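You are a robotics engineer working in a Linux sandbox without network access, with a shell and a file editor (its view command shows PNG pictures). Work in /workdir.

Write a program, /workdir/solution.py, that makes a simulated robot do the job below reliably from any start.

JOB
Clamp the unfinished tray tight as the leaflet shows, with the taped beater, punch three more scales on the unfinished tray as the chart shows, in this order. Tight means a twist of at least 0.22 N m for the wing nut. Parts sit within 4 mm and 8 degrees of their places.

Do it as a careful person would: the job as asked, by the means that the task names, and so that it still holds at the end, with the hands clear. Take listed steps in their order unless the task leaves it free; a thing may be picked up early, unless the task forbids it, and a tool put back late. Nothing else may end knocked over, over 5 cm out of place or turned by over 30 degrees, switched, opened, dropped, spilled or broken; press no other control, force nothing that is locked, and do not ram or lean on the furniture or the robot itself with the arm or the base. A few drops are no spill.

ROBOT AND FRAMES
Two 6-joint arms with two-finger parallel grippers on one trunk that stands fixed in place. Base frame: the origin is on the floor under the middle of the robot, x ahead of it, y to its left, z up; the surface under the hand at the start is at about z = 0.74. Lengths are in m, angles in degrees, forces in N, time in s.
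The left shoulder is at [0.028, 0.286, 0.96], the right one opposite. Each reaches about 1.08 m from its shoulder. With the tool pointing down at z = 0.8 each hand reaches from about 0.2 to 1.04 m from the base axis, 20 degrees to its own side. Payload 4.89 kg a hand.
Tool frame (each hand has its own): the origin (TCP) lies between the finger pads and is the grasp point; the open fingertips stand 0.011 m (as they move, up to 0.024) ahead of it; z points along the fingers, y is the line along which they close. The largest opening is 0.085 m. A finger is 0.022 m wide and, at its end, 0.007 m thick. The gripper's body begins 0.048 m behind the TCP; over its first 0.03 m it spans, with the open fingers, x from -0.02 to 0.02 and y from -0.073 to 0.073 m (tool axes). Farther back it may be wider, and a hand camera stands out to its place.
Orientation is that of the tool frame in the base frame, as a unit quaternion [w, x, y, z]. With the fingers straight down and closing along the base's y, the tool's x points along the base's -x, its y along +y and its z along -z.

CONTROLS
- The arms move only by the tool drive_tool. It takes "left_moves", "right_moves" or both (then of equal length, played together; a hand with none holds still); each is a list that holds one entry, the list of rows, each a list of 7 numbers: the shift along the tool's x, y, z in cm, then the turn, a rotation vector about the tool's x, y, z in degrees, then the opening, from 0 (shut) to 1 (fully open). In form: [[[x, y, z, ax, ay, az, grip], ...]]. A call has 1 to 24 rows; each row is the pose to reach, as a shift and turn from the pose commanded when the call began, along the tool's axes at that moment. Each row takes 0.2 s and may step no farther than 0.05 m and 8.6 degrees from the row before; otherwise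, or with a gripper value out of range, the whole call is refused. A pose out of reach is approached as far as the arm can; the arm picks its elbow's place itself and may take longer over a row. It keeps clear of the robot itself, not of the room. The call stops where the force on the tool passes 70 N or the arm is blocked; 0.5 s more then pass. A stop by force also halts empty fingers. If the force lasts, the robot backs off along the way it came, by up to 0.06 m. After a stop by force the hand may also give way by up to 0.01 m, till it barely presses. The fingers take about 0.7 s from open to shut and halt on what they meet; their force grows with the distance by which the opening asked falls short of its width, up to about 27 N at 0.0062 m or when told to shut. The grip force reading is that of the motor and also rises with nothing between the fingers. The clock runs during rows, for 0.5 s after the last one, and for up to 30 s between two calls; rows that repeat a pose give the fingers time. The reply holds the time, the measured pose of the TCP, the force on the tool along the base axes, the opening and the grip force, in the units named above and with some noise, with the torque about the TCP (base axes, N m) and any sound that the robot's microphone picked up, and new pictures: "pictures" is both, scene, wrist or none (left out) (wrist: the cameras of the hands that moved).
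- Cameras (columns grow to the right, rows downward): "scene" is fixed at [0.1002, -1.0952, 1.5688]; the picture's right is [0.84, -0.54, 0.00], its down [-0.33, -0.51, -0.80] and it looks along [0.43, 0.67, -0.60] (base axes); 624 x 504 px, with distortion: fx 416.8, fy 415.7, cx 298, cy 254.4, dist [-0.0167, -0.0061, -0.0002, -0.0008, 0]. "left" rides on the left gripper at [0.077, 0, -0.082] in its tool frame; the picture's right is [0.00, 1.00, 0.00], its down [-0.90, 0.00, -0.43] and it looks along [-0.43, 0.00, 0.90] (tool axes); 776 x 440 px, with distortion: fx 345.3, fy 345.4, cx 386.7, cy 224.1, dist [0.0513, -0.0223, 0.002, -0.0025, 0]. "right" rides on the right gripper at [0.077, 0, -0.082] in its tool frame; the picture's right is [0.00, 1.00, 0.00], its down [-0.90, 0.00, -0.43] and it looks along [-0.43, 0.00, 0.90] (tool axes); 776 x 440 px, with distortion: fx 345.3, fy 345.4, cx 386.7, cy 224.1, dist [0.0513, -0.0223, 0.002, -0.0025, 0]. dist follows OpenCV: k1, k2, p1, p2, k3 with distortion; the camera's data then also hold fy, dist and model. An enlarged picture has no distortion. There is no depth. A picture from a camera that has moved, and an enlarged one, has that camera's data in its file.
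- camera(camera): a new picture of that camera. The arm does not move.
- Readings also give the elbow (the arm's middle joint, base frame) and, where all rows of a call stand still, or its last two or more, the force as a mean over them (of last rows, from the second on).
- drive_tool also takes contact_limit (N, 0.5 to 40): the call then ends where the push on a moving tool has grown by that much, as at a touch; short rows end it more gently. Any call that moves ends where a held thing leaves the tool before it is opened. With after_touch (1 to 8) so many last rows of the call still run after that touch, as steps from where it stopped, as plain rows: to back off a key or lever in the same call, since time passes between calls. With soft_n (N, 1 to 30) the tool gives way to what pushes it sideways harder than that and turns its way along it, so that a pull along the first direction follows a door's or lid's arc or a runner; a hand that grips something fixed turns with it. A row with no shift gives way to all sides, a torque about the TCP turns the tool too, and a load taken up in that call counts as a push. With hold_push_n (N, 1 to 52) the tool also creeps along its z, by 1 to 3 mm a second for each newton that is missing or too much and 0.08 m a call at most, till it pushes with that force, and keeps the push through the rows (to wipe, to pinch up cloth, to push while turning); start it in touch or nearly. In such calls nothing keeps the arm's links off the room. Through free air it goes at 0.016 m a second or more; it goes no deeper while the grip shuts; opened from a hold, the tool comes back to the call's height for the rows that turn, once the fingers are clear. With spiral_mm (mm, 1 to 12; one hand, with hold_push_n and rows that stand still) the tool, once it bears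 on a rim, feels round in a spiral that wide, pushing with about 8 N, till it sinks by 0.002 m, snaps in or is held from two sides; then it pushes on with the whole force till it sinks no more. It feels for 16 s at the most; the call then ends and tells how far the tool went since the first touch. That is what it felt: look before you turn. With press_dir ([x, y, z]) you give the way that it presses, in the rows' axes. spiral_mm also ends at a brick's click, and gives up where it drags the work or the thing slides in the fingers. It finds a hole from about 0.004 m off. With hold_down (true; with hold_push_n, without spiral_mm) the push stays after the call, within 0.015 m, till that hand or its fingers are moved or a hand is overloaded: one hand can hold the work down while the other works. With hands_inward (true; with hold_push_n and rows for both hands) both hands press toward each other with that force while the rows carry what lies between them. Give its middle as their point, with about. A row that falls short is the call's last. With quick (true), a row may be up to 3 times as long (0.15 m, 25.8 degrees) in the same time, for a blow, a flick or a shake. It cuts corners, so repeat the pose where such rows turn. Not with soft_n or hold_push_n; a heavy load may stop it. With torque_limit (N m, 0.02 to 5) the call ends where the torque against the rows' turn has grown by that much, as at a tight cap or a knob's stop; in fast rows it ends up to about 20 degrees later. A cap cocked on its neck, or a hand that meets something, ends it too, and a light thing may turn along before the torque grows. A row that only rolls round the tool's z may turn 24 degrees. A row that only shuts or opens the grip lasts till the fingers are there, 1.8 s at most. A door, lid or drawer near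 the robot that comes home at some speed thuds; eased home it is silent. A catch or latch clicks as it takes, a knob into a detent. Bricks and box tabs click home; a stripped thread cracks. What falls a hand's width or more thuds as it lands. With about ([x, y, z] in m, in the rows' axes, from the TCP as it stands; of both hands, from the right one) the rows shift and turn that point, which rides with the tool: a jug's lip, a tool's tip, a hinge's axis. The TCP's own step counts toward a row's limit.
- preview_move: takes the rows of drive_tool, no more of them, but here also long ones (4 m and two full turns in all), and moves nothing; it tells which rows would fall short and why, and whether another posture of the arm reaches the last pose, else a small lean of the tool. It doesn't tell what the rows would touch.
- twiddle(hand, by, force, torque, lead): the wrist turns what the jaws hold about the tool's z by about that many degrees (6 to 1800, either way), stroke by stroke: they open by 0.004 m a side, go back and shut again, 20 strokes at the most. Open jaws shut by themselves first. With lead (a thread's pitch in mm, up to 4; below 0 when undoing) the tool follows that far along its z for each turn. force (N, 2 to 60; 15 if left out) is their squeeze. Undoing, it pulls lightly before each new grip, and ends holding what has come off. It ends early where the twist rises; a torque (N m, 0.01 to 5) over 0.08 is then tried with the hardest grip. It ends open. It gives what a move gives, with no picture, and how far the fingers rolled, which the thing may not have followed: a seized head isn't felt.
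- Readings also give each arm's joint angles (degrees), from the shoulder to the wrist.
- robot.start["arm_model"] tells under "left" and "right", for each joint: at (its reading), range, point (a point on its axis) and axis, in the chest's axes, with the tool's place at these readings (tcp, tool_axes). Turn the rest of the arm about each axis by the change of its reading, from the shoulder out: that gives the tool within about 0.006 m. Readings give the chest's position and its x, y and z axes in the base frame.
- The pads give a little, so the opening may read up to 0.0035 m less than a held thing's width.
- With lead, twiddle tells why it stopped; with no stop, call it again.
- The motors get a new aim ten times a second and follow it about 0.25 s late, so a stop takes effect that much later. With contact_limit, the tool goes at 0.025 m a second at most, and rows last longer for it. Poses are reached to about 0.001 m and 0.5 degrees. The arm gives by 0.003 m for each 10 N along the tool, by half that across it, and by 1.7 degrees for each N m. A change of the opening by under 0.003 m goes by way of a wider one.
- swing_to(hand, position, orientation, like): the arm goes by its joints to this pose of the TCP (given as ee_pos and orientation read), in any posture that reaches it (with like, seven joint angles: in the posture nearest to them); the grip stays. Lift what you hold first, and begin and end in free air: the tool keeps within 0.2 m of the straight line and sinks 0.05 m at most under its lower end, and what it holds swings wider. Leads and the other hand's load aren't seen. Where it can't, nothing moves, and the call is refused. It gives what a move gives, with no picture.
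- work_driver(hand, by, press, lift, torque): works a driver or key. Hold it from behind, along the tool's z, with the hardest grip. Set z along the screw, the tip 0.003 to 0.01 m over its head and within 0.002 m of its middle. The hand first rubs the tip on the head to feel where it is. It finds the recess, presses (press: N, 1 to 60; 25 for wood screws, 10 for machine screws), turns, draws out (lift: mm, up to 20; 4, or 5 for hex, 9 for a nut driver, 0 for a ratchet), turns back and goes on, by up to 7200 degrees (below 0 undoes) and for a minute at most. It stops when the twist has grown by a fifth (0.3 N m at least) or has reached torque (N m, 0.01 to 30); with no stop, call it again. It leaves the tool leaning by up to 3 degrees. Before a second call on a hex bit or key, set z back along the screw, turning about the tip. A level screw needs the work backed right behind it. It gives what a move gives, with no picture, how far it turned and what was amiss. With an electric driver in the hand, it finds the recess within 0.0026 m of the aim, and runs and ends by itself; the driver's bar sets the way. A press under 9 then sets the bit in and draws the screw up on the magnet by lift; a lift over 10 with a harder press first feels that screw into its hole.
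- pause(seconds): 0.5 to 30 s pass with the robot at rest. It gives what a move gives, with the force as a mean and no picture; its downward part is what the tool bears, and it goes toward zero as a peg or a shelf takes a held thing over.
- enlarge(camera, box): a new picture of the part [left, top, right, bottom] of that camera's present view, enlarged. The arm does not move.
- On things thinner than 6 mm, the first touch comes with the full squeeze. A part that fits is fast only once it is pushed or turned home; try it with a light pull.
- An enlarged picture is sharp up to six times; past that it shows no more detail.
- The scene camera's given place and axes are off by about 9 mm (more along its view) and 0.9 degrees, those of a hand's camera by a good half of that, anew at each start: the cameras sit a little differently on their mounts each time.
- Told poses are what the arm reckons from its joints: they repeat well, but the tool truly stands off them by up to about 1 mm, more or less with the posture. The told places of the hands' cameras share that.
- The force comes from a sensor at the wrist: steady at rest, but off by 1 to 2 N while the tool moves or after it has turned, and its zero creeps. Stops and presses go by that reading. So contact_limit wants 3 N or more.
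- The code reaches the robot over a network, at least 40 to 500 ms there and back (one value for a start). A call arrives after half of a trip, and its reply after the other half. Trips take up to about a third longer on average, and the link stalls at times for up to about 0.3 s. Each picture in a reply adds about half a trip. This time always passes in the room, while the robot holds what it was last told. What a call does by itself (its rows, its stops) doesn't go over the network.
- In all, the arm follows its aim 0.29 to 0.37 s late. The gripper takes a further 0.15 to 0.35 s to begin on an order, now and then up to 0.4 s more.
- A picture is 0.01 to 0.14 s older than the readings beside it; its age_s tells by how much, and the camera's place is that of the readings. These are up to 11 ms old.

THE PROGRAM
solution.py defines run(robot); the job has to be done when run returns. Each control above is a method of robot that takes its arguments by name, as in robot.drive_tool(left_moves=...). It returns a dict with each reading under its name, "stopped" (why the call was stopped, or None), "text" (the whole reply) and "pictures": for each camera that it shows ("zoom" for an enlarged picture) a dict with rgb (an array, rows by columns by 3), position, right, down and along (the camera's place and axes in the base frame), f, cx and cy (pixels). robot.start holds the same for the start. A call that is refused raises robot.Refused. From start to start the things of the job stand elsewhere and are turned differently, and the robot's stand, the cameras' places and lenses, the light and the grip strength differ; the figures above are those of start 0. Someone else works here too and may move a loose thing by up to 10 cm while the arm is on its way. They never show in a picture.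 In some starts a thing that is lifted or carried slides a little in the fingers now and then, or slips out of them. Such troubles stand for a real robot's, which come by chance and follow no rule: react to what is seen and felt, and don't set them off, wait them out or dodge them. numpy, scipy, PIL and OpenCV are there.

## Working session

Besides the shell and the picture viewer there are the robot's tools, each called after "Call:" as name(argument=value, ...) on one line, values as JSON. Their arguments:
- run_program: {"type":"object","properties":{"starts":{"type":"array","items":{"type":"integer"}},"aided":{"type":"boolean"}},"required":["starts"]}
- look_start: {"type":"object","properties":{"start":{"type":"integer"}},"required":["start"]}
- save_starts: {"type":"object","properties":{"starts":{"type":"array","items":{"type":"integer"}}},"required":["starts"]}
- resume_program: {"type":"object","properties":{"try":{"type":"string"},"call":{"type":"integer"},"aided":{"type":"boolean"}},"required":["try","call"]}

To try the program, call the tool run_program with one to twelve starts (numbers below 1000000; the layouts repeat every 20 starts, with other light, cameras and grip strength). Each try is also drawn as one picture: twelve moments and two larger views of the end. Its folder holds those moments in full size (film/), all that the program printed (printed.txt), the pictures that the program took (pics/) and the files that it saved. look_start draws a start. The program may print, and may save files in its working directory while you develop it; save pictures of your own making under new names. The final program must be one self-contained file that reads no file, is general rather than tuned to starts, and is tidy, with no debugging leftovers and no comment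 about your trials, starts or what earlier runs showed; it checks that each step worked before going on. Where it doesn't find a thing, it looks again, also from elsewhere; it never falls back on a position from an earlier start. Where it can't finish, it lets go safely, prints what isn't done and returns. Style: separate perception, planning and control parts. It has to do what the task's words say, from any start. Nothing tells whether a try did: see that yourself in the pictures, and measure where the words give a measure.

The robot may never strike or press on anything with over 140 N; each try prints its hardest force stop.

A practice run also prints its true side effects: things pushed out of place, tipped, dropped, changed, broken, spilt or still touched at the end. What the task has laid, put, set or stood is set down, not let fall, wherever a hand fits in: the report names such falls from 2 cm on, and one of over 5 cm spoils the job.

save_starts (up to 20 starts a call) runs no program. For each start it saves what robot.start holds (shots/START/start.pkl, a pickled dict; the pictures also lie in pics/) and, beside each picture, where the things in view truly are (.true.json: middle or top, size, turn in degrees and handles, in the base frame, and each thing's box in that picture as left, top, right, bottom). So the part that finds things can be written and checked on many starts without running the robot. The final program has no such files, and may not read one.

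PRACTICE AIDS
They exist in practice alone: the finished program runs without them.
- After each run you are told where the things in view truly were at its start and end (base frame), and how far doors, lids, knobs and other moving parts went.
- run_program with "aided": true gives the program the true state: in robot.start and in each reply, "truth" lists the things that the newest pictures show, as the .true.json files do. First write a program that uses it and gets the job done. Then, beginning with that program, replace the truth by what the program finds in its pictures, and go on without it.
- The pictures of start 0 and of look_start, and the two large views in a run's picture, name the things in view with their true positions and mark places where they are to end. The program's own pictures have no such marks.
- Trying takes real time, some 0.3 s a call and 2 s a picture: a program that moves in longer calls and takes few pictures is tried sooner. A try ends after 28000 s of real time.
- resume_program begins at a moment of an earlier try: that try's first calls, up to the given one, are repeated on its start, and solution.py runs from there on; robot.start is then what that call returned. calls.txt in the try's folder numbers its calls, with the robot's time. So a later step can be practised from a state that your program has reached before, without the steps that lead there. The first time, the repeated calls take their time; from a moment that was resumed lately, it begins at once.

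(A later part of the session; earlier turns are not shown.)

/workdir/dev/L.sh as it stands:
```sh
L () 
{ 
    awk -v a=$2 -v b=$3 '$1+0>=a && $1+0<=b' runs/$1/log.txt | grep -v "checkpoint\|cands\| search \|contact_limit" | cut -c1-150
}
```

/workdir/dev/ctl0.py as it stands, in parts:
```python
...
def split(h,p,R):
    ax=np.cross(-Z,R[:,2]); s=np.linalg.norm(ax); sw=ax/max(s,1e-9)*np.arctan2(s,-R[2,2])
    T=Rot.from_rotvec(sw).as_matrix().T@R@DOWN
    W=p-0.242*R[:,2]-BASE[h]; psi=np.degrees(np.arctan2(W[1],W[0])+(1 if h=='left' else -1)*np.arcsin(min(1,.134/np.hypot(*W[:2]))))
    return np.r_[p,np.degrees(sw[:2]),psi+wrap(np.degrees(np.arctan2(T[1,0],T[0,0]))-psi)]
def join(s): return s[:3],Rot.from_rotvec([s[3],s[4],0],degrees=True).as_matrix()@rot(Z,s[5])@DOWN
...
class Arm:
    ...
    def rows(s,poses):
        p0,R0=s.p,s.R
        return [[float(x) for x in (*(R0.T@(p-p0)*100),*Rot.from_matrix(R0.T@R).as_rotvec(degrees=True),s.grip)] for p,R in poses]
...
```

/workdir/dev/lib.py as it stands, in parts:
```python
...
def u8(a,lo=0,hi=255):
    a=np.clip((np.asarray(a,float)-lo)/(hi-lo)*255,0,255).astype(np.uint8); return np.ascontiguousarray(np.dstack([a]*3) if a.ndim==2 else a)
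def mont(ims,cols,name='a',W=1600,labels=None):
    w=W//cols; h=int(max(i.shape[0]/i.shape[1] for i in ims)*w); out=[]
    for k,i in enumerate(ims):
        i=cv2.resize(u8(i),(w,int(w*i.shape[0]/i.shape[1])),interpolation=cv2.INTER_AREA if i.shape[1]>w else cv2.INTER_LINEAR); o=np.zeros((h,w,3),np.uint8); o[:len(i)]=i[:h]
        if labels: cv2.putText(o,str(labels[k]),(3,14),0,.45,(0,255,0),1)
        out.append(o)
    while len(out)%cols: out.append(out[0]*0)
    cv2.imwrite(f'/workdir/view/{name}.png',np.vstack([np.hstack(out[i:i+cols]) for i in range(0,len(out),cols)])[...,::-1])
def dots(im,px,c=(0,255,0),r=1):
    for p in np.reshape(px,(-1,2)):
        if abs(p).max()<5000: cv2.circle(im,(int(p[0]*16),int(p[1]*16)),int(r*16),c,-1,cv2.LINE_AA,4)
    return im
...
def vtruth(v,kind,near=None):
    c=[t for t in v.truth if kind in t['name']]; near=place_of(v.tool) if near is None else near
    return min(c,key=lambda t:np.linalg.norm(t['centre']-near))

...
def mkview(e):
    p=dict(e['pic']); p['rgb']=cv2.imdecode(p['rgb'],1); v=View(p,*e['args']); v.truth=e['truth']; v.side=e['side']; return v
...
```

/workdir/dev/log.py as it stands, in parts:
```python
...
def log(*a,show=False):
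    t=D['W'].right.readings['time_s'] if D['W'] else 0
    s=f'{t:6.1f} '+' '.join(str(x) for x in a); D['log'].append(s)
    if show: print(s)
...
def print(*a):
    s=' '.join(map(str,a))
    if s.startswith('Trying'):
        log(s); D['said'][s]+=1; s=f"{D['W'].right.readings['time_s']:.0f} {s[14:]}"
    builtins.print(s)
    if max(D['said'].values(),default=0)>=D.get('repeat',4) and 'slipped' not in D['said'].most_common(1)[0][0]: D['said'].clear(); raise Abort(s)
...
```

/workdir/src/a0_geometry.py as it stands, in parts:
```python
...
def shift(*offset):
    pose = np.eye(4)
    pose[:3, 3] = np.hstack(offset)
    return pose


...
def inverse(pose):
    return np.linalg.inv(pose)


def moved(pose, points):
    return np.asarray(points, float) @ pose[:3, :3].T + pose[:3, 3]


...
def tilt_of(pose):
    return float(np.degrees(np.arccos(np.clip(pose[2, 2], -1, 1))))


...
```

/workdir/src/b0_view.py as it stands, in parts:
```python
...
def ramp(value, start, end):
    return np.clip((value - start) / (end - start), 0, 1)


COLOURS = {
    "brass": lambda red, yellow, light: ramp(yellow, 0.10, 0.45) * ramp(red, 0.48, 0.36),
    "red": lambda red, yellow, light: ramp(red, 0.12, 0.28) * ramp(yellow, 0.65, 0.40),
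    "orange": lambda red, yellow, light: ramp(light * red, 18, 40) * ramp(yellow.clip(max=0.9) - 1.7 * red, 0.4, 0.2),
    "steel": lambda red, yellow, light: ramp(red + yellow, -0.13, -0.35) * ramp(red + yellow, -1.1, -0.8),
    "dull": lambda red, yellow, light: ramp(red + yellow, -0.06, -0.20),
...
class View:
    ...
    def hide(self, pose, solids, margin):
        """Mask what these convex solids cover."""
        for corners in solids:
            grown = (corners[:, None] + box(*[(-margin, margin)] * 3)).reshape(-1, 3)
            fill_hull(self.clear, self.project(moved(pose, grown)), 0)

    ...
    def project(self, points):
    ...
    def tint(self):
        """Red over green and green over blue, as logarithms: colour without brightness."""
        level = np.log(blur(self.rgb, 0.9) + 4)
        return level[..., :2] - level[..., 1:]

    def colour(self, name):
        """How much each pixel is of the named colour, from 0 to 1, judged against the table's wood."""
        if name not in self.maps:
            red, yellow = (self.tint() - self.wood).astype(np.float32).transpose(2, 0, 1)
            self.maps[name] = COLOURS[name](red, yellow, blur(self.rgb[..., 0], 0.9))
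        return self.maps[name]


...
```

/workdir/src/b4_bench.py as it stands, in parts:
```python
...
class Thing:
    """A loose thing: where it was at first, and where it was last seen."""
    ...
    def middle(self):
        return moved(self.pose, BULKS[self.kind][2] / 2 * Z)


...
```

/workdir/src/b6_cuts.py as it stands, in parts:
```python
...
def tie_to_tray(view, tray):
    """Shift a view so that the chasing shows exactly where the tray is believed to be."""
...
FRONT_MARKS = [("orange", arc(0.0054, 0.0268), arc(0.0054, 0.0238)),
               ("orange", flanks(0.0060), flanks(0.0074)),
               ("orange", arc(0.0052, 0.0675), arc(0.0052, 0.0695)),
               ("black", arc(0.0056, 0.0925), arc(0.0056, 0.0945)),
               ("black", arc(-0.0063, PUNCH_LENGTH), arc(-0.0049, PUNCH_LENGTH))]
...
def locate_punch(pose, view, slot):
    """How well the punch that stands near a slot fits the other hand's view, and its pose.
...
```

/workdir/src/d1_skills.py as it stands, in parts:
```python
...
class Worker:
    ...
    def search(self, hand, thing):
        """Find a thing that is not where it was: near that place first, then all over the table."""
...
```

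```bash
cd /workdir; . dev/L.sh; f(){ grep " punch [0-9]\| strike \| cut \|load.*beater\|Trying\|take.*beater" runs/$1/log.txt | sed 's/moved.*err/err/' | cut -c1-120 | sed -n "$2"; }; f 049_start97 '26,$p' | head -60; echo; f 048_start81 '26,$p' | head -30
```

```text
1087.4  load 428 beater slid [-0.1 -0.9  1.4] 0.6 err[-0.1 -0.4 -1. ] yaw-0.0 tilt 0.9/0
1087.4  punch 429 0.61 off [-0.1 -0.2  0. ] err[ 0.2 -0.8  0. ] yaw-0.3 tilt 0.5/1 F [0.2 1.4 0.6]
1102.8 strike 434 
1102.8  load 435 beater slid [-1.8  0.   3.7] 0.0 err[ 0.4 -0.4 -0.7] yaw-0.0 tilt 1.0/1
1102.8  punch 436 0.57 off [-0.2 -0.1 -0. ] err[ 0.4 -0.7 -0. ] yaw-0.3 tilt 0.5/1 F [-0.8  1.  -0.7]
1118.3 strike 441 
1120.3  cut 443 0.68
1120.3  cut 443 0.80
1124.5  load 447 beater slid [-2.2 -0.2  0.6] 0.6 err[ 0.3 -0.9 -1.5] yaw-0.5 tilt 1.2/1
1133.3  punch 452 0.58 off [-0.2  0.  -0. ] err[ 0.6 -0.9 -1. ] yaw-0.2 tilt 0.3/0 F [-0.5 -0.2  2.7]
1148.1 strike 457 
1148.1  load 458 beater slid [-0.5  0.1  1.9] 0.8 err[-0.3 -0.8 -0.7] yaw-0.2 tilt 2.1/2
1148.1  punch 459 0.55 off [-0.4 -0.2  0. ] err[ 0.6 -0.6 -1. ] yaw-0.2 tilt 0.4/1 F [-0.4  0.9  2.4]
1163.6 strike 464 
1163.6  load 465 beater slid [3.2 0.  7.4] 3.6 err[-0.2 -0.6 -1.8] yaw0.4 tilt 5.8/6
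1168.4  load 467 beater slid [-0.2 -0.1 -0. ] 0.2 err[ 0.  -0.6 -0.6] yaw0.1 tilt 0.2/0
1187.7 take 477 beater (505.5,-605.9,764.8 y135.4 t179.7) w 0.0468 cost 0 
1192.2 Trying again: the beater slipped out of the fingers.
1213.2  confirm 488 punch 1.00 (640.2,30.3,748.0 y-45.5 t0.0) err[ 1.2 -0.7  0. ] yaw-0.5 tilt 0.0/2 
1265.5 take 507 beater (487.7,-595.2,764.4 y153.8 t179.9) w 0.0468 cost 0 
1274.0  confirm 511 punch 1.00 (640.2,30.3,748.0 y-45.5 t0.0) err[ 1.2 -0.7  0. ] yaw-0.5 tilt 0.0/2 
1309.1  confirm 528 punch 1.00 (640.2,30.3,748.0 y-45.0 t0.0) err[ 2.2 -1.7  0. ] yaw-1.0 tilt 0.0/5 
1312.9  confirm 531 punch 1.00 (640.2,30.3,748.0 y-45.0 t0.0) err[ 2.2 -1.7  0. ] yaw-1.0 tilt 0.0/5 
1335.7  load 543 beater slid [-0.1 -0.5  0.9] 0.2 err[ 0.1 -0.  -1.2] yaw-0.2 tilt 0.2/0
1345.0  punch 548 0.60 off [1.8 1.2 0.1] err[ 0.7 -0.6 -0. ] yaw-0.9 tilt 4.4/5 F [0.8 0.5 2.4]
1352.5  punch 553 0.57 off [-0.2 -0.5  0. ] err[ 0.3 -0.4 -1. ] yaw-0.4 tilt 0.4/1 F [-1.1  0.6  2.7]
1367.2 strike 558 
1367.2  load 559 beater slid [-2.8 -0.3  3.9] 0.6 err[-0.5 -1.2 -1.6] yaw-0.3 tilt 0.6/0
1367.2  punch 560 0.60 off [-0.6 -0.1  0. ] err[ 0.1 -0.2 -0. ] yaw-0.5 tilt 0.7/1 F [0.1 0.3 3.7]
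1383.5 strike 565 
1385.4  cut 567 0.29
1385.4  cut 567 0.83
1388.0  cut 569 0.29
1388.0  cut 569 0.85
1391.0  cut 571 0.29
1391.0  cut 571 0.83
1391.0  load 572 beater slid [-1.2  0.1  4.4] 2.8 err[-0.  -1.2 -1.6] yaw-0.7 tilt 3.7/3
1400.8  punch 577 0.57 off [ 0.2  0.6 -0. ] err[ 0.8 -0.6 -1. ] yaw-0.1 tilt 0.3/1 F [0.3 0.3 2.7]
1415.7 strike 582 
1415.7  load 583 beater slid [-2.  -0.  -2.8] 1.6 err[ 0.1 -1.  -1.1] yaw-0.3 tilt 2.2/2
1415.7  punch 584 0.61 off [-0.7  0.5 -0. ] err[ 0.2 -0.6 -0. ] yaw-0.2 tilt 0.5/1 F [0.9 0.7 2.8]
1431.3 strike 589 
1433.2  cut 591 0.29
1433.2  cut 591 0.83
1435.8  cut 593 0.29
1435.8  cut 593 0.88
1438.8  cut 595 0.29
1438.8  cut 595 0.83
1438.8  load 596 beater slid [-1.6 -0.1 -0.6] 0.4 err[ 0.4 -0.5 -1.7] yaw-0.8 tilt 1.6/1
1448.9  punch 601 0.59 off [-0.5  0.8 -0. ] err[ 0.3 -0.4 -1. ] yaw-0.3 tilt 0.2/0 F [0.7 0.3 2.5]
1455.9  punch 606 0.57 off [ 0.7  0.4 -0. ] err[ 0.6  0.  -1. ] yaw-0.3 tilt 0.3/0 F [0.2 0.8 3.1]
1462.9  punch 611 0.58 off [-0.4  0.1 -0. ] err[ 0.7 -0.2 -1. ] yaw-0.3 tilt 0.2/0 F [-0.4  0.2  3.4]
1478.9 strike 617 
1478.9  load 618 beater slid [-1.1  0.1 -0.6] 0.4 err[-0.1 -0.6 -1.1] yaw-0.5 tilt 1.2/1
1478.9  punch 619 0.56 off [-0.   0.2  0. ] err[ 0.8 -0.2 -1. ] yaw-0.2 tilt 0.3/0 F [1.6 0.4 3.6]
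1495.8 strike 625 
1497.7  cut 627 0.73
1497.7  cut 627 0.83
1519.4  confirm 636 punch 1.00 (640.2,30.3,748.0 y-45.6 t0.0) err[ 2.2 -1.7  0. ] yaw-0.6 tilt 0.0/4 
1528.9  load 640 beater slid [-2.7 -0.2  0.4] 0.2 err[-0.3 -1.  -1.4] yaw-0.2 tilt 0.2/0

 931.5  cut 391 0.78
 935.4  load 395 beater slid [-0.8  0.  -0.4] 0.2 err[-0.4 -0.4 -0.4] yaw0.3 tilt 0.9/1
 944.1  punch 400 0.54 off [-1.   0.4 -0. ] err[-0.4 -0.2 -0. ] yaw-0.0 tilt 0.2/1 F [-0.4  0.   2.2]
 950.4  punch 405 0.53 off [ 0.6 -0.3  0. ] err[ 0.2  0.  -1. ] yaw-0.1 tilt 0.3/1 F [-0.5  0.4  2.7]
 964.6 strike 410 
 964.6  load 411 beater slid [ 0.  -0.2  3. ] 2.2 err[-0.4 -0.1 -1.4] yaw0.3 tilt 2.8/3
 964.6  punch 412 0.54 off [-0.3  0.  -0. ] err[-0.1 -0.4 -1. ] yaw0.1 tilt 0.2/1 F [0.7 0.3 3.4]
 979.1 strike 417 
 979.1  load 418 beater slid [1.2 0.2 2. ] 0.8 err[ 0.1 -0.3 -0.7] yaw0.2 tilt 3.8/4
 983.7  load 420 beater slid [-0.5 -0.2  0.4] 0.3 err[ 0.4 -0.8 -1.1] yaw-0.0 tilt 0.1/0
1000.6 take 430 beater (505.2,-725.3,764.4 y134.8 t179.8) w 0.0468 cost 0 
1006.4  load 433 beater slid [-0.5  0.1  1.2] 0.5 err[-0.3  0.3 -1.5] yaw0.1 tilt 0.1/0
1006.4  punch 434 0.53 off [-0.2  0.1 -0. ] err[-0.  -0.2 -1. ] yaw0.2 tilt 0.6/1 F [0.4 0.  0.9]
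1021.0 strike 439 
1023.0  cut 441 0.00
1023.0  cut 441 0.83
1025.4  cut 443 0.00
1025.4  cut 443 0.83
1028.1  cut 445 0.00
1028.1  cut 445 0.83
1028.1  load 446 beater slid [-1.7  0.  -0.2] 1.3 err[ 0.2 -0.2 -1.6] yaw-0.0 tilt 0.6/1
1037.3  punch 451 0.51 off [-0.1  0.   0. ] err[-0.2 -0.5 -1. ] yaw0.8 tilt 0.3/1 F [-0.6 -0.1  2.6]
1052.0 strike 456 
1052.0  load 457 beater slid [-1.4 -0.   3.2] 2.2 err[ 0.6 -0.2 -1.2] yaw0.2 tilt 1.4/1
1052.0  punch 458 0.51 off [-0.5 -0.2  0. ] err[-0.1  0.1 -1. ] yaw0.9 tilt 0.5/1 F [-0.2  0.   3.4]
1067.0 strike 463 
1068.9  cut 465 0.73
1068.9  cut 465 0.83
1089.5  confirm 474 punch 1.00 (639.3,-70.4,748.0 y-44.8 t0.0) err[ 0.3 -0.4  0. ] yaw0.2 tilt 0.0/1 
1107.3  load 480 beater slid [ 0.4 -0.2  6.7] 2.5 err[ 0.4 -0.9 -0.9] yaw-0.4 tilt 2.4/2
```

```bash
cd /workdir/dev; grep -l "states" x*.py; cat > blows.py <<'E'
import glob,re,sys
for d in sorted(sum((glob.glob(f'/workdir/runs/{r}_start*') for r in sys.argv[1:]),[])):
    try: log=open(d+'/log.txt').read()
    except: continue
    o=[];last=None;seen=set();rows=[[]]
    for l in log.split('\n'):
        m=re.search(r' punch \d+ \S+ off \[(.*?)\] moved \[(.*?)\].*err\[(.*?)\].*tilt (\S+)/.*F \[(.*?)\]',l)
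        if m: last=(float(m[1].split()[0]),float(m[3].split()[2]),float(m[5].split()[2]))
        if ' strike ' in l and last: rows[-1].append('%+.1f%s'%(last[0],'^' if last[1]<-.5 else '_'))
        m=re.search(r' cut (\d+) (\S+)',l)
        if m:
            n=int(m[1])
            if n not in seen:
                if float(m[2])>.6: rows.append([])
                elif n-2 not in seen: rows[-1].append('['+m[2]+']')
            seen.add(n)
    if rows[0]: print(d[14:].ljust(13),' | '.join(' '.join(r) for r in rows))
E
python blows.py 048 049 053
```

```text
x3.py
048_start80   +0.4_ +0.4_ -0.1_ | -0.1_ +0.4_ +0.1_ | +0.0^ -0.4^ -0.6^ | 
048_start81   +0.1_ -0.4_ -0.2_ | -0.0_ -0.2_ -0.4_ | +0.6^ -0.3^ -0.2^ [0.00] -0.1^ -0.5^ | 
048_start82   +0.3_ +0.3_ -0.6_ | -0.2_ -0.5_ +0.1_ | -0.1^ -0.4^ -0.5^ | 
048_start83   -0.4_ -0.6_ -0.5_ | -0.0_ -0.3_ +0.8_ | -0.3^ -0.4^ -0.3^ | 
048_start84   +0.1_ +0.4_ +0.9_ | -0.3_ -0.4_ -0.4_ | -0.5^ -0.0^ -0.1^ | 
048_start85   +0.2_ +0.4_ +0.5_ | -0.5_ -0.1_ -0.3_ | -0.2_ -0.5_ -0.3_ | 
048_start87   -0.4_ -0.0_ +0.2_ | -0.0_ +0.4_ +0.8_ | -0.4^ -0.3^ -0.3^ | 
048_start89   +0.1_ -0.2_ -0.2_ | -0.3_ -0.4_ -0.3_ | -0.2^ +0.6^ -0.2^ | 
048_start90   +0.3_ -0.2_ +0.1_ | +0.2_ -0.1_ -0.1_ | -0.7^ -0.6^ -0.9^ | 
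048_start91   +0.1_ +0.5_ +0.5_ [0.39] -0.3_ +0.5_ | +0.1_ -0.8_ +0.5_ | -0.6^ +0.1^ -0.3^ | 
048_start92   -0.0_ -0.3_ -0.2_ | -0.6_ +0.1_ +0.2_ | -0.3^ +0.2^ -0.1^ | 
049_start102  +0.0_ +0.3_ +0.4_ [0.00] +0.2_ +0.5_ [0.00] +0.3_ +0.4_ [0.00] +0.4_ +0.5_ [0.00] -0.5_ -0.2_ +0.1_ [0.29] -0.1_ -0.1_ [0.32] +0.1_ +0.4_ [0.00] -0.6_ +0.4_ [0.29] +0.3^ -0.9_ -0.4^ [0.34] +0.2_ -0.2^ [0.34] -0.3_ +0.4^ [0.34] +0.0^ -0.0^ [0.34]
049_start104  -0.4_ -0.4_ -0.2_ | +0.1_ -0.1_ +0.2_ | -0.5_ -0.6_ -0.2_ | 
049_start106  +0.3_ +0.7_ +0.7_ | +0.5_ -0.1_ +0.3_ | +0.2^ +0.0^ +0.4^ | 
049_start107  +0.1_ +0.2_ +0.7_ | -0.1_ -0.0_ +0.6_ | -0.1^ -0.0^ +0.6^ | 
049_start109  +0.3_ +0.3_ +0.1_ | -0.3_ -0.3_ +0.3_ | -0.5^ -0.5_ +0.1^ | 
049_start93   +0.6_ +0.6_ +0.8_ | -0.5_ -0.6_ -0.7_ | -0.2^ +0.1^ -0.2^ | 
049_start94   +0.0_ +0.1_ +0.3_ | -0.0_ -0.1_ +0.0_ | -0.4^ -0.6^ -0.2^ | 
049_start96   -0.4_ -0.5_ -0.3_ | +0.2_ -0.1_ +0.4_ | +0.6^ +0.5^ +0.8^ | 
049_start97   -0.3_ +0.0_ +0.7_ | -0.1_ -0.1_ -0.2_ | -0.2^ -0.4^ -0.2^ -0.6_ [0.29] +0.2^ -0.7_ [0.29] -0.4^ -0.0^ | 
049_start98   -0.4_ -0.1_ +0.6_ | -0.1_ -0.1_ -0.1_ | +0.2^ +0.1^ +0.2^ | 
049_start99   +0.4_ +0.4_ +0.6_ | +0.3_ +0.4_ +0.7_ | -0.4^ -0.3^ +0.3^ | 
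053_start110  +0.6_ +0.3_ +0.5_ | -0.4_ +0.1_ -0.2_ | -0.1^ -0.1^ -0.3^ | 
053_start120  -0.4_ -0.2_ -0.1_ | +0.6_ +0.6_ +0.9_ | -0.3^ -0.3^ -0.4_ | 
053_start131  +0.6_ +0.9_ +0.4_ | +0.6_
053_start132  +0.7_ +0.8_ +0.7_ [0.34] +0.4_ -0.6_ | -0.3_ -0.1_ +0.1_ | -0.7^ +0.2^ -0.4^ | 
053_start133  -0.3_ +0.1_ +0.0_ | +0.5_ +0.3_ +0.7_ | +0.3^ +0.0^ +0.4^ | 
053_start134  +0.3_ +0.5_ +0.3_ | -0.2_ +0.1_ +0.3_ | +0.5^ +0.2^ +0.3^ | 
053_start135  +0.4_ +0.2_ +0.1_ | -0.0_ +0.4_ +0.5_ | +0.1^ -0.4^ +0.1_ | 
053_start136  +0.4_ +0.8_ +0.6_ | +0.2_ +0.4_ +0.9_ | -0.3^ -0.2^ +0.4^ | 
053_start137  +0.3_ +0.7_ +1.0_ | -0.1_ -0.2_ +0.1_ | -0.0^ -0.5_ -0.0^ | 
053_start138  -0.2_ -0.2_ +0.1_ | -0.2_ +0.1_ +0.4_ | +0.6^ +0.7^ +0.8^ [0.29] [0.29] -0.7^ -0.9_ [0.24] [0.29] [0.29]
053_start139  +0.1_ +0.5_ +0.3_ [0.39] +0.1_ +0.5_ | -0.3_ -0.2_ +0.2_ | +0.4_ +0.6_ +0.8_ | 
053_start142  +0.3_ +0.3_ +0.8_ | +0.4_ +0.7_ +0.9_ | -0.0^ -0.3^ -0.2^ | 
```

```bash
cd /workdir/dev; export OMP_NUM_THREADS=1; cat x3.py | cut -c1-250; sed -n 1,24p ../src/b0_view.py; sed -n 48,111p ../src/b0_view.py; cat > mkp.py <<'E'
from lib import *
out=[]
for d in sorted(glob.glob('/workdir/runs/0[45][893]_start*')):
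    if '043' in d: continue
    E=pickle.load(open(d+'/views.pkl','rb')); ns=[n for n in E if 'slot' in E[n].get('extra',{})]
    if not ('131' in d or '138' in d): ns=ns[::3]
    out+=[(d[14:],n,E[n]) for n in ns]
print(len(out)); pickle.dump(out,open('pv53.pkl','wb'))
E
python mkp.py
```

```text
def drop_on_way(w,hand,goal,rng,lo=.25):
    way=w.route(hand,goal); poses=[]
    for a,b in zip((hand.pose,*way),way): poses+=hand.arm.glide(a,b,.03,place_of(hand.hold))
    d=np.r_[0,np.cumsum([level_gap(place_of(a),place_of(b)) for a,b in zip(poses,poses[1:])])]
    k=min(np.searchsorted(d,d[-1]*rng.uniform(lo,1)),len(poses)-1); th=hand.load
    hand.follow(poses[:max(k-2,1)]); here=inverse(hand.pose); rest=(poses[max(k-2,1):]+[poses[-1]]*6)[:6]; rest=[raised(p,poses[k][2,3]-p[2,3]) for p in rest]
    th.pose=rest[3]@hand.hold; hand.forget_load(lost=True); hand.opening=min(.085,hand.width+.02); hand.drive([here@p for p in rest]); hand.move(raised(hand.pose,.05))
def experiment(robot):
    rng=np.random.default_rng(int(round(robot.start['left_ee_pos'][2]*1e4))+int(round(robot.start['right_ee_pos'][2]*1e4)))
    w=Worker(robot); w.persist(look_over,w,tries=3); A=actions(w); c=A[0].__self__; P=A[8].__self__; A[0](); A[1](); b=w.bench; R=w.right
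    for i,th in enumerate(b.all('strap')+b.all('nut')+[P.punch]):
        try:
            if th.kind=='punch':
                P.punch.pose=P.punch.pose@turn(Z,-45); w.take(w.left,th,PUNCH_GRASP); w.left.move(raised(w.left.pose,.06),step=.015)
                drop_on_way(w,w.left,raised(P.tray.pose@slot_pose(2,-8),.04)@inverse(w.left.hold),rng,0)
            else:
                g,goal=plan_transfer(w.scene(R),R.arm,th,c.seats(th.kind,b.studs[i%2])); w.take(R,th,g)
                drop_on_way(w,R,raised(goal,entry_height(b,th,goal)+.012)@inverse(R.hold),rng,.45)
        except (Trouble,TypeError) as e: log('x',e); w.free_hands()
        p=np.r_[th.middle()[:2],TABLE]; n0=D['n']; w.look_round(R,p,.40,.25,(80,0,-80)); far=[n for n in D['views'] if n>n0]
        T=[t for n in far for t in D['views'][n]['truth'] if th.kind in t['name'] and all(np.linalg.norm(t['centre']-o.middle())>.012 for o in b.all(th.kind) if o is not th)]
        near=[]; t=None
        if T:
            t=min(T,key=lambda t:level_gap(t['centre'],p)); n0=D['n']; size=max(BULKS[th.kind])
            w.look_round(R,np.array(t['centre']),.24+size,size+.025,(-60,30)); near=[n for n in D['views'] if n>n0]
        checkpoint(f'drop{i}'); D['states'][f'drop{i}'].update(far=far,near=near,truth=t,index=b.things.index(th))
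        if t: th.pose=shift(t['centre'])@turn(Y,90*(th.kind=='punch'))@shift(-BULKS[th.kind][2]/2*Z)
        builtins.print(th.kind[0],t and ((t['centre']-place_of(b.board))*1000).round().astype(int),t and t['tilt'],end='; ')
# ======================================================================================
# Perception
# ======================================================================================


def blur(image, sigma):
    return cv2.GaussianBlur(image, (0, 0), sigma)


def sample(image, pixels):
    """The image's values at a 2-D array of pixel places; zero outside the picture."""
    pixels = np.clip(pixels, -100, 5000).astype(np.float32)
    return cv2.remap(image, pixels[..., 0], pixels[..., 1], cv2.INTER_LINEAR)


def fill_hull(image, pixels, value):
    corners = np.round(np.clip(pixels, -4000, 4000) * 16).astype(np.int32)
    cv2.fillConvexPoly(image, cv2.convexHull(corners), value, shift=4)


def ramp(value, start, end):
    return np.clip((value - start) / (end - start), 0, 1)


        self.opening, self.wood = opening, wood
        self.maps = {}
        self.set_mount(mount)

    def set_mount(self, mount):
        """Take in how the camera sits (None while that is unknown) and mask the fingers."""
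        self.pose = self.tool @ CAMERA @ (np.eye(4) if mount is None else mount)
        self.clear = np.ones(self.rgb.shape[:2], np.float32)
        self.hide(self.tool, finger_solids(self.opening), 0.006 if mount is None else 0.0007)

    def hide(self, pose, solids, margin):
        """Mask what these convex solids cover."""
        for corners in solids:
            grown = (corners[:, None] + box(*[(-margin, margin)] * 3)).reshape(-1, 3)
            fill_hull(self.clear, self.project(moved(pose, grown)), 0)

    def patch(self, point, radius, cell):
        """The part of the view round a point, scaled so that a pixel spans one cell there."""
        part, half, scale = copy.copy(self), int(radius / cell), self.pixel_size(point) / cell
        part.focal, part.middle = self.focal * scale, (self.middle - self.project(point)) * scale + half
        pixels = Grid((-half, -half), (half + 1, half + 1), 1).xy / scale + self.project(point)
        part.rgb, part.clear, part.maps = sample(blur(self.rgb, 0.4 / scale), pixels), sample(self.clear, pixels), {}
        return part

    def depth(self, points):
        return (np.asarray(points) - self.pose[:3, 3]) @ self.pose[:3, 2]

    def project(self, points):
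        local = (np.asarray(points, float) - self.pose[:3, 3]) @ self.pose[:3, :3]
        depth = np.maximum(local[..., 2], 0.004)
        x, y = local[..., 0] / depth, local[..., 1] / depth
        k1, k2, p1, p2 = self.distortion[:4]
        r2 = np.minimum(x * x + y * y, 2.0)
        gain = 1 + k1 * r2 + k2 * r2 * r2 + 2 * p1 * np.clip(y, -2, 2) + 2 * p2 * np.clip(x, -2, 2)
        return np.stack([x * gain + p2 * r2, y * gain + p1 * r2], -1) * self.focal + self.middle

    def rays(self, pixels):
        """The directions of these pixels, in the camera's axes."""
        flat = ((np.asarray(pixels, float) - self.middle) / self.focal).reshape(-1, 1, 2)
        flat = cv2.undistortPoints(flat, np.eye(3), self.distortion).reshape(-1, 2)
        return np.c_[flat, np.ones(len(flat))]

    def on_level(self, pixels, z):
        return meet_level(self.pose, self.rays(pixels), z)

    def shows(self, points):
        """The share of these points that is in the picture and not behind a finger."""
        return float(sample(self.clear, self.project(np.atleast_2d(points))[None]).mean())

    def pixel_size(self, point):
        return max(float(self.depth(point)), 0.02) / self.focal[0]

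    def tint(self):
        """Red over green and green over blue, as logarithms: colour without brightness."""
        level = np.log(blur(self.rgb, 0.9) + 4)
        return level[..., :2] - level[..., 1:]

    def colour(self, name):
        """How much each pixel is of the named colour, from 0 to 1, judged against the table's wood."""
        if name not in self.maps:
            red, yellow = (self.tint() - self.wood).astype(np.float32).transpose(2, 0, 1)
            self.maps[name] = COLOURS[name](red, yellow, blur(self.rgb[..., 0], 0.9))
        return self.maps[name]

211
```

```bash
cd /workdir/dev; export OMP_NUM_THREADS=1; cat >> lib.py <<'E'

def punchset():
    for name,n,e in pickle.load(open('/workdir/dev/pv53.pkl','rb')): yield name,n,e
def punchcase(e):
    v=mkview(e); T=dict(e['things']); v.hide(T['beater'],[Thing('beater',T['beater']).skin],.002); tie_to_tray(v,T['tray'])
    return v,T['punch'],e['extra']['slot']
E
cat > t51.py <<'E'
from lib import *
from multiprocessing import Pool
S=list(punchset())
def one(i):
    name,n,e=S[i]; v,p,slot=punchcase(e); sc,q=locate_punch(p,v,slot); t=vtruth(v,'punch')
    err=((Thing('punch',q).middle()-t['centre'])@slot[:3,:3])*1000
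    none=locate_punch(p@shift(0,.02,0),v,slot@shift(0,.02,0))[0] if i%4==0 else 0
    return name,n,sc,err[0],err[1],tilt_of(q)-t['tilt'],none
if __name__=='__main__':
    with Pool(2) as P: R=P.map(one,range(len(S)))
    A=np.array([r[2:] for r in R]); print('score pct',np.percentile(A[:,0],[0,5,25,50]),'errx',A[:,1].mean(),A[:,1].std(),'erry',A[:,2].mean(),A[:,2].std(),'tilt',A[:,3].std(),'none',np.sort(A[:,4])[-5:])
    for r in R:
        if r[2]<.42 or np.hypot(r[3],r[4])>2 or abs(r[5])>1.5: print(r[0],r[1],np.round(r[2:],2))
E
time python t51.py; python - <<'E'
from lib import *
ims=[]
for name,n,e in punchset():
    if '131' in name and n in(325,360,365) or '138' in name and n==484:
        v,p,slot=punchcase(e); sc,q=locate_punch(p,v,slot); c=moved(p,.05*Z)
        im=u8(v.rgb*1.3)
        for cue,a,b in FRONT_MARKS: dots(im,v.project(moved(p,a)),(0,255,0)); dots(im,v.project(moved(p,b)),(0,0,255))
        x,y=v.project(c).astype(int); cr=lambda a:u8(a)[max(y-70,0):y+70,max(x-200,0):x+200]
        red,yellow=(v.tint()-v.wood).transpose(2,0,1)
        ims+=[cr(im),cr(v.colour('orange')*255),cr(v.colour('black')*255),cr(red*300)]
mont(ims,4,W=1800)
E
```

```text
score pct [0.3227 0.4102 0.5521 0.6243] errx -0.0859064055634174 1.4302564383875076 erry -0.049638062636425145 0.6299443783340871 tilt 0.7956378598373566 none [0.0904 0.0922 0.0939 0.094  0.0945]
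049_start102 438 [ 0.79 -4.57 -1.56 -0.12  0.  ]
049_start102 457 [ 0.67 -3.8  -1.57 -0.04  0.  ]
049_start102 486 [ 0.58 -3.79 -0.98  0.41  0.06]
049_start102 515 [ 0.61 -3.89 -0.85  0.6   0.  ]
049_start102 544 [ 0.59 -4.2  -1.73 -0.48  0.  ]
049_start102 593 [ 0.5  -4.24 -2.05 -0.69  0.  ]
049_start102 620 [ 0.46 -4.78 -1.82 -0.62  0.08]
049_start102 649 [ 0.44 -3.01 -1.66 -0.62  0.  ]
049_start102 682 [ 0.43 -3.02 -2.02 -0.25  0.  ]
049_start102 727 [ 0.41 -4.29 -1.29 -0.71  0.  ]
049_start102 746 [ 0.44 -3.85 -1.83 -0.36  0.08]
049_start102 761 [ 0.41 -4.07 -1.19 -0.21  0.  ]
049_start102 790 [ 0.43 -4.81 -2.01 -1.22  0.  ]
049_start102 818 [ 0.4  -3.82 -1.34  0.32  0.  ]
049_start102 850 [ 0.4  -4.2  -1.04 -1.82  0.09]
049_start102 879 [ 0.38 -3.31 -1.51 -1.    0.  ]
049_start102 894 [ 0.41 -4.14 -1.42 -0.44  0.  ]
053_start131 360 [0.36 4.16 0.39 4.98 0.09]
053_start131 365 [ 0.33  3.03  0.67 -3.66  0.  ]
053_start131 417 [0.33 0.48 0.21 0.48 0.  ]
053_start131 481 [0.4  2.6  0.9  3.57 0.  ]
053_start131 486 [ 0.32  2.72  0.26 -3.79  0.  ]
053_start131 540 [ 0.37  3.12 -0.08  4.71  0.  ]
053_start131 545 [ 0.32  1.95  0.59 -2.55  0.09]
053_start137 361 [ 0.74  2.06  0.67 -0.84  0.04]
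053_start137 376 [ 0.65  2.19 -0.12  0.1   0.  ]
053_start142 352 [ 0.75  1.97  0.39 -0.52  0.  ]
real	0m29.436s
user	0m52.984s
sys	0m3.614s
```

View /workdir/view/a.png

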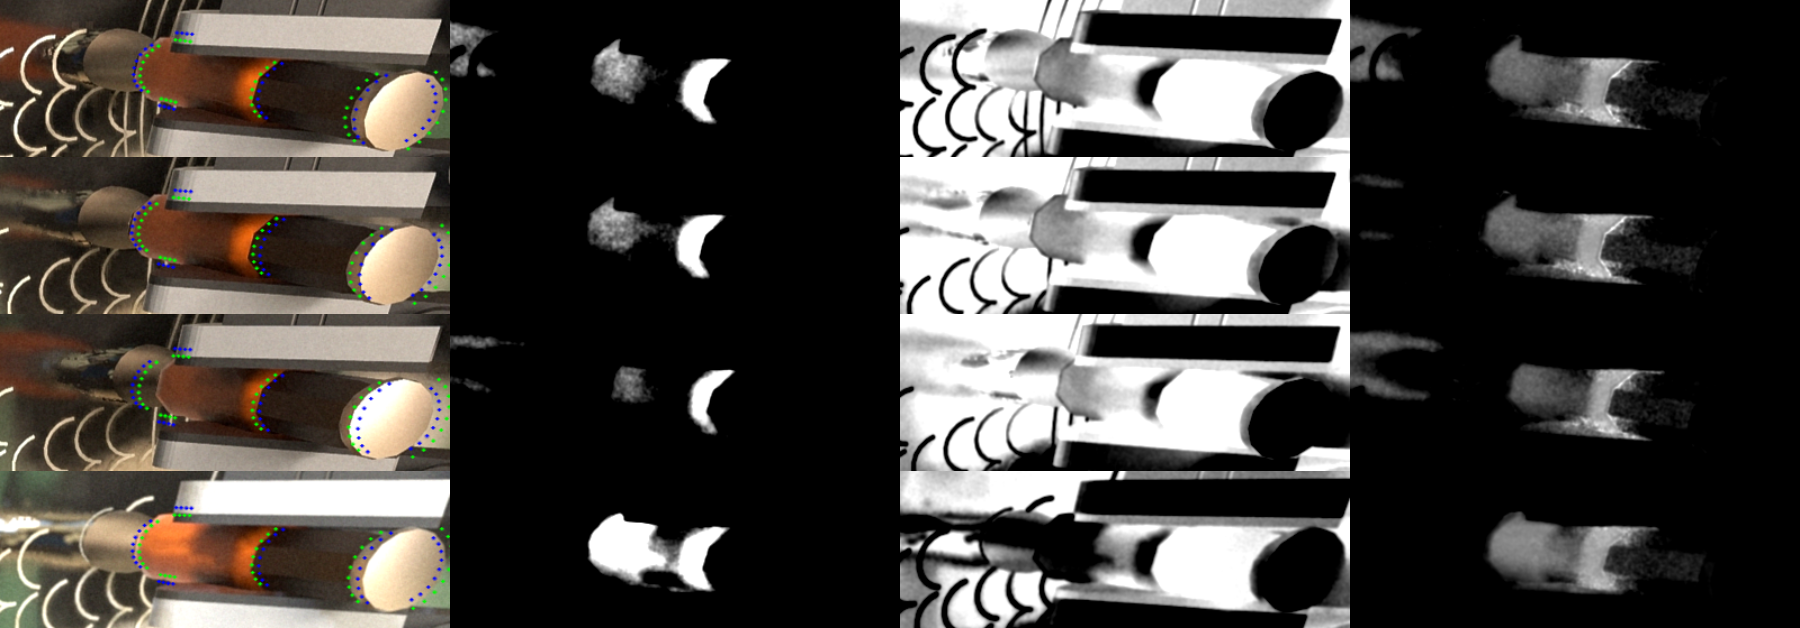

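```bash
cd /workdir/dev; export OMP_NUM_THREADS=1; cat > t52.py <<'E'
from lib import *
import lib
from multiprocessing import Pool
S=[s for s in punchset() if '102' not in s[0]]
gate=lambda red,yellow: ramp(yellow.clip(max=0.9) - 1.7 * red, 0.4, 0.2)
VAR={'old':COLOURS['orange'],
 'a 8-24':lambda r,y,l: ramp(l*r,8,24)*gate(r,y),
 'b 6-30':lambda r,y,l: ramp(l*r,6,30)*gate(r,y),
 'c tint':lambda r,y,l: ramp(r,.06,.28)*ramp(l*r,4,14)*gate(r,y),
 'd tint':lambda r,y,l: ramp(r,.0,.35)*ramp(l,25,50)*gate(r,y),
 'e tint':lambda r,y,l: ramp(r-.25*y,.0,.25)*ramp(l,25,50),
}
M0=list(FRONT_MARKS)
def one(i):
    name,n,e=S[i]; v,p,slot=punchcase(e); t=vtruth(v,'punch'); o=[]
    for k,f in VAR.items():
        COLOURS[k]=f; FRONT_MARKS[:2]=[(k,*m[1:]) for m in M0[:2]]
        sc,q=locate_punch(p,v,slot)
        err=((Thing('punch',q).middle()-t['centre'])@slot[:3,:3])*1000
        none=locate_punch(p@shift(0,.02,0),v,slot@shift(0,.02,0))[0] if i%8==0 else 0
        o.append((sc,err[0],err[1],tilt_of(q)-t['tilt'],none,1000*(inverse(p)@q)[0,3]))
    return o
if __name__=='__main__':
    with Pool(2) as P: R=np.array(P.map(one,range(len(S))))
    names=np.array([s[0] for s in S])
    for j,k in enumerate(VAR):
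        A=R[:,j]; w=np.concatenate([A[names==n,1]-A[names==n,1].mean() for n in set(names)])
        print(k,'score',np.percentile(A[:,0],[0,5,50]),'errx %.2f sd %.2f within %.2f erry %.2f sd %.2f tilt %.2f none %.2f moved med %.2f'%(A[:,1].mean(),A[:,1].std(),w.std(),A[:,2].mean(),A[:,2].std(),A[:,3].std(),A[:,4].max(),np.median(abs(A[:,5]))),'131:',A[names=='053_start131',1].round(1))
E
time python t52.py
```

```text
old score [0.3227 0.4601 0.6314] errx 0.26 sd 0.87 within 0.48 erry 0.08 sd 0.46 tilt 0.81 none 0.11 moved med 0.50 131: [1.7 0.5 0.7 0.7 1.6 4.2 3.  0.5 1.1 1.6 2.6 2.7 3.1 2. ]
a 8-24 score [0.3653 0.5705 0.6981] errx 0.16 sd 0.79 within 0.47 erry 0.10 sd 0.45 tilt 0.58 none 0.11 moved med 0.50 131: [1.6 0.5 0.7 0.5 1.4 1.3 0.7 0.3 1.  1.5 4.3 0.8 1.1 0.5]
b 6-30 score [0.347  0.5511 0.6818] errx 0.16 sd 0.78 within 0.46 erry 0.10 sd 0.46 tilt 0.58 none 0.11 moved med 0.49 131: [1.6 0.5 0.7 0.6 1.5 1.3 0.5 0.3 1.1 1.5 4.2 0.7 1.1 0.6]
c tint score [0.3716 0.5202 0.6494] errx 0.16 sd 0.73 within 0.41 erry 0.10 sd 0.45 tilt 0.40 none 0.11 moved med 0.48 131: [1.6 0.4 0.7 0.5 1.4 1.3 0.6 0.3 1.  1.5 1.6 0.8 1.  0.5]
d tint score [0.3591 0.486  0.6074] errx 0.16 sd 0.77 within 0.46 erry 0.15 sd 0.45 tilt 0.55 none 0.11 moved med 0.47 131: [1.5 0.4 0.7 0.6 1.5 1.3 0.5 0.4 1.  1.4 3.8 0.7 1.  0.5]
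e tint score [0.399  0.5288 0.6562] errx 0.12 sd 0.72 within 0.42 erry 0.14 sd 0.45 tilt 0.40 none 0.11 moved med 0.51 131: [1.5 0.3 0.6 0.4 1.4 1.1 0.5 0.3 0.9 1.4 1.4 0.7 1.  0.5]
real	2m28.397s
user	4m35.469s
sys	0m12.896s
```

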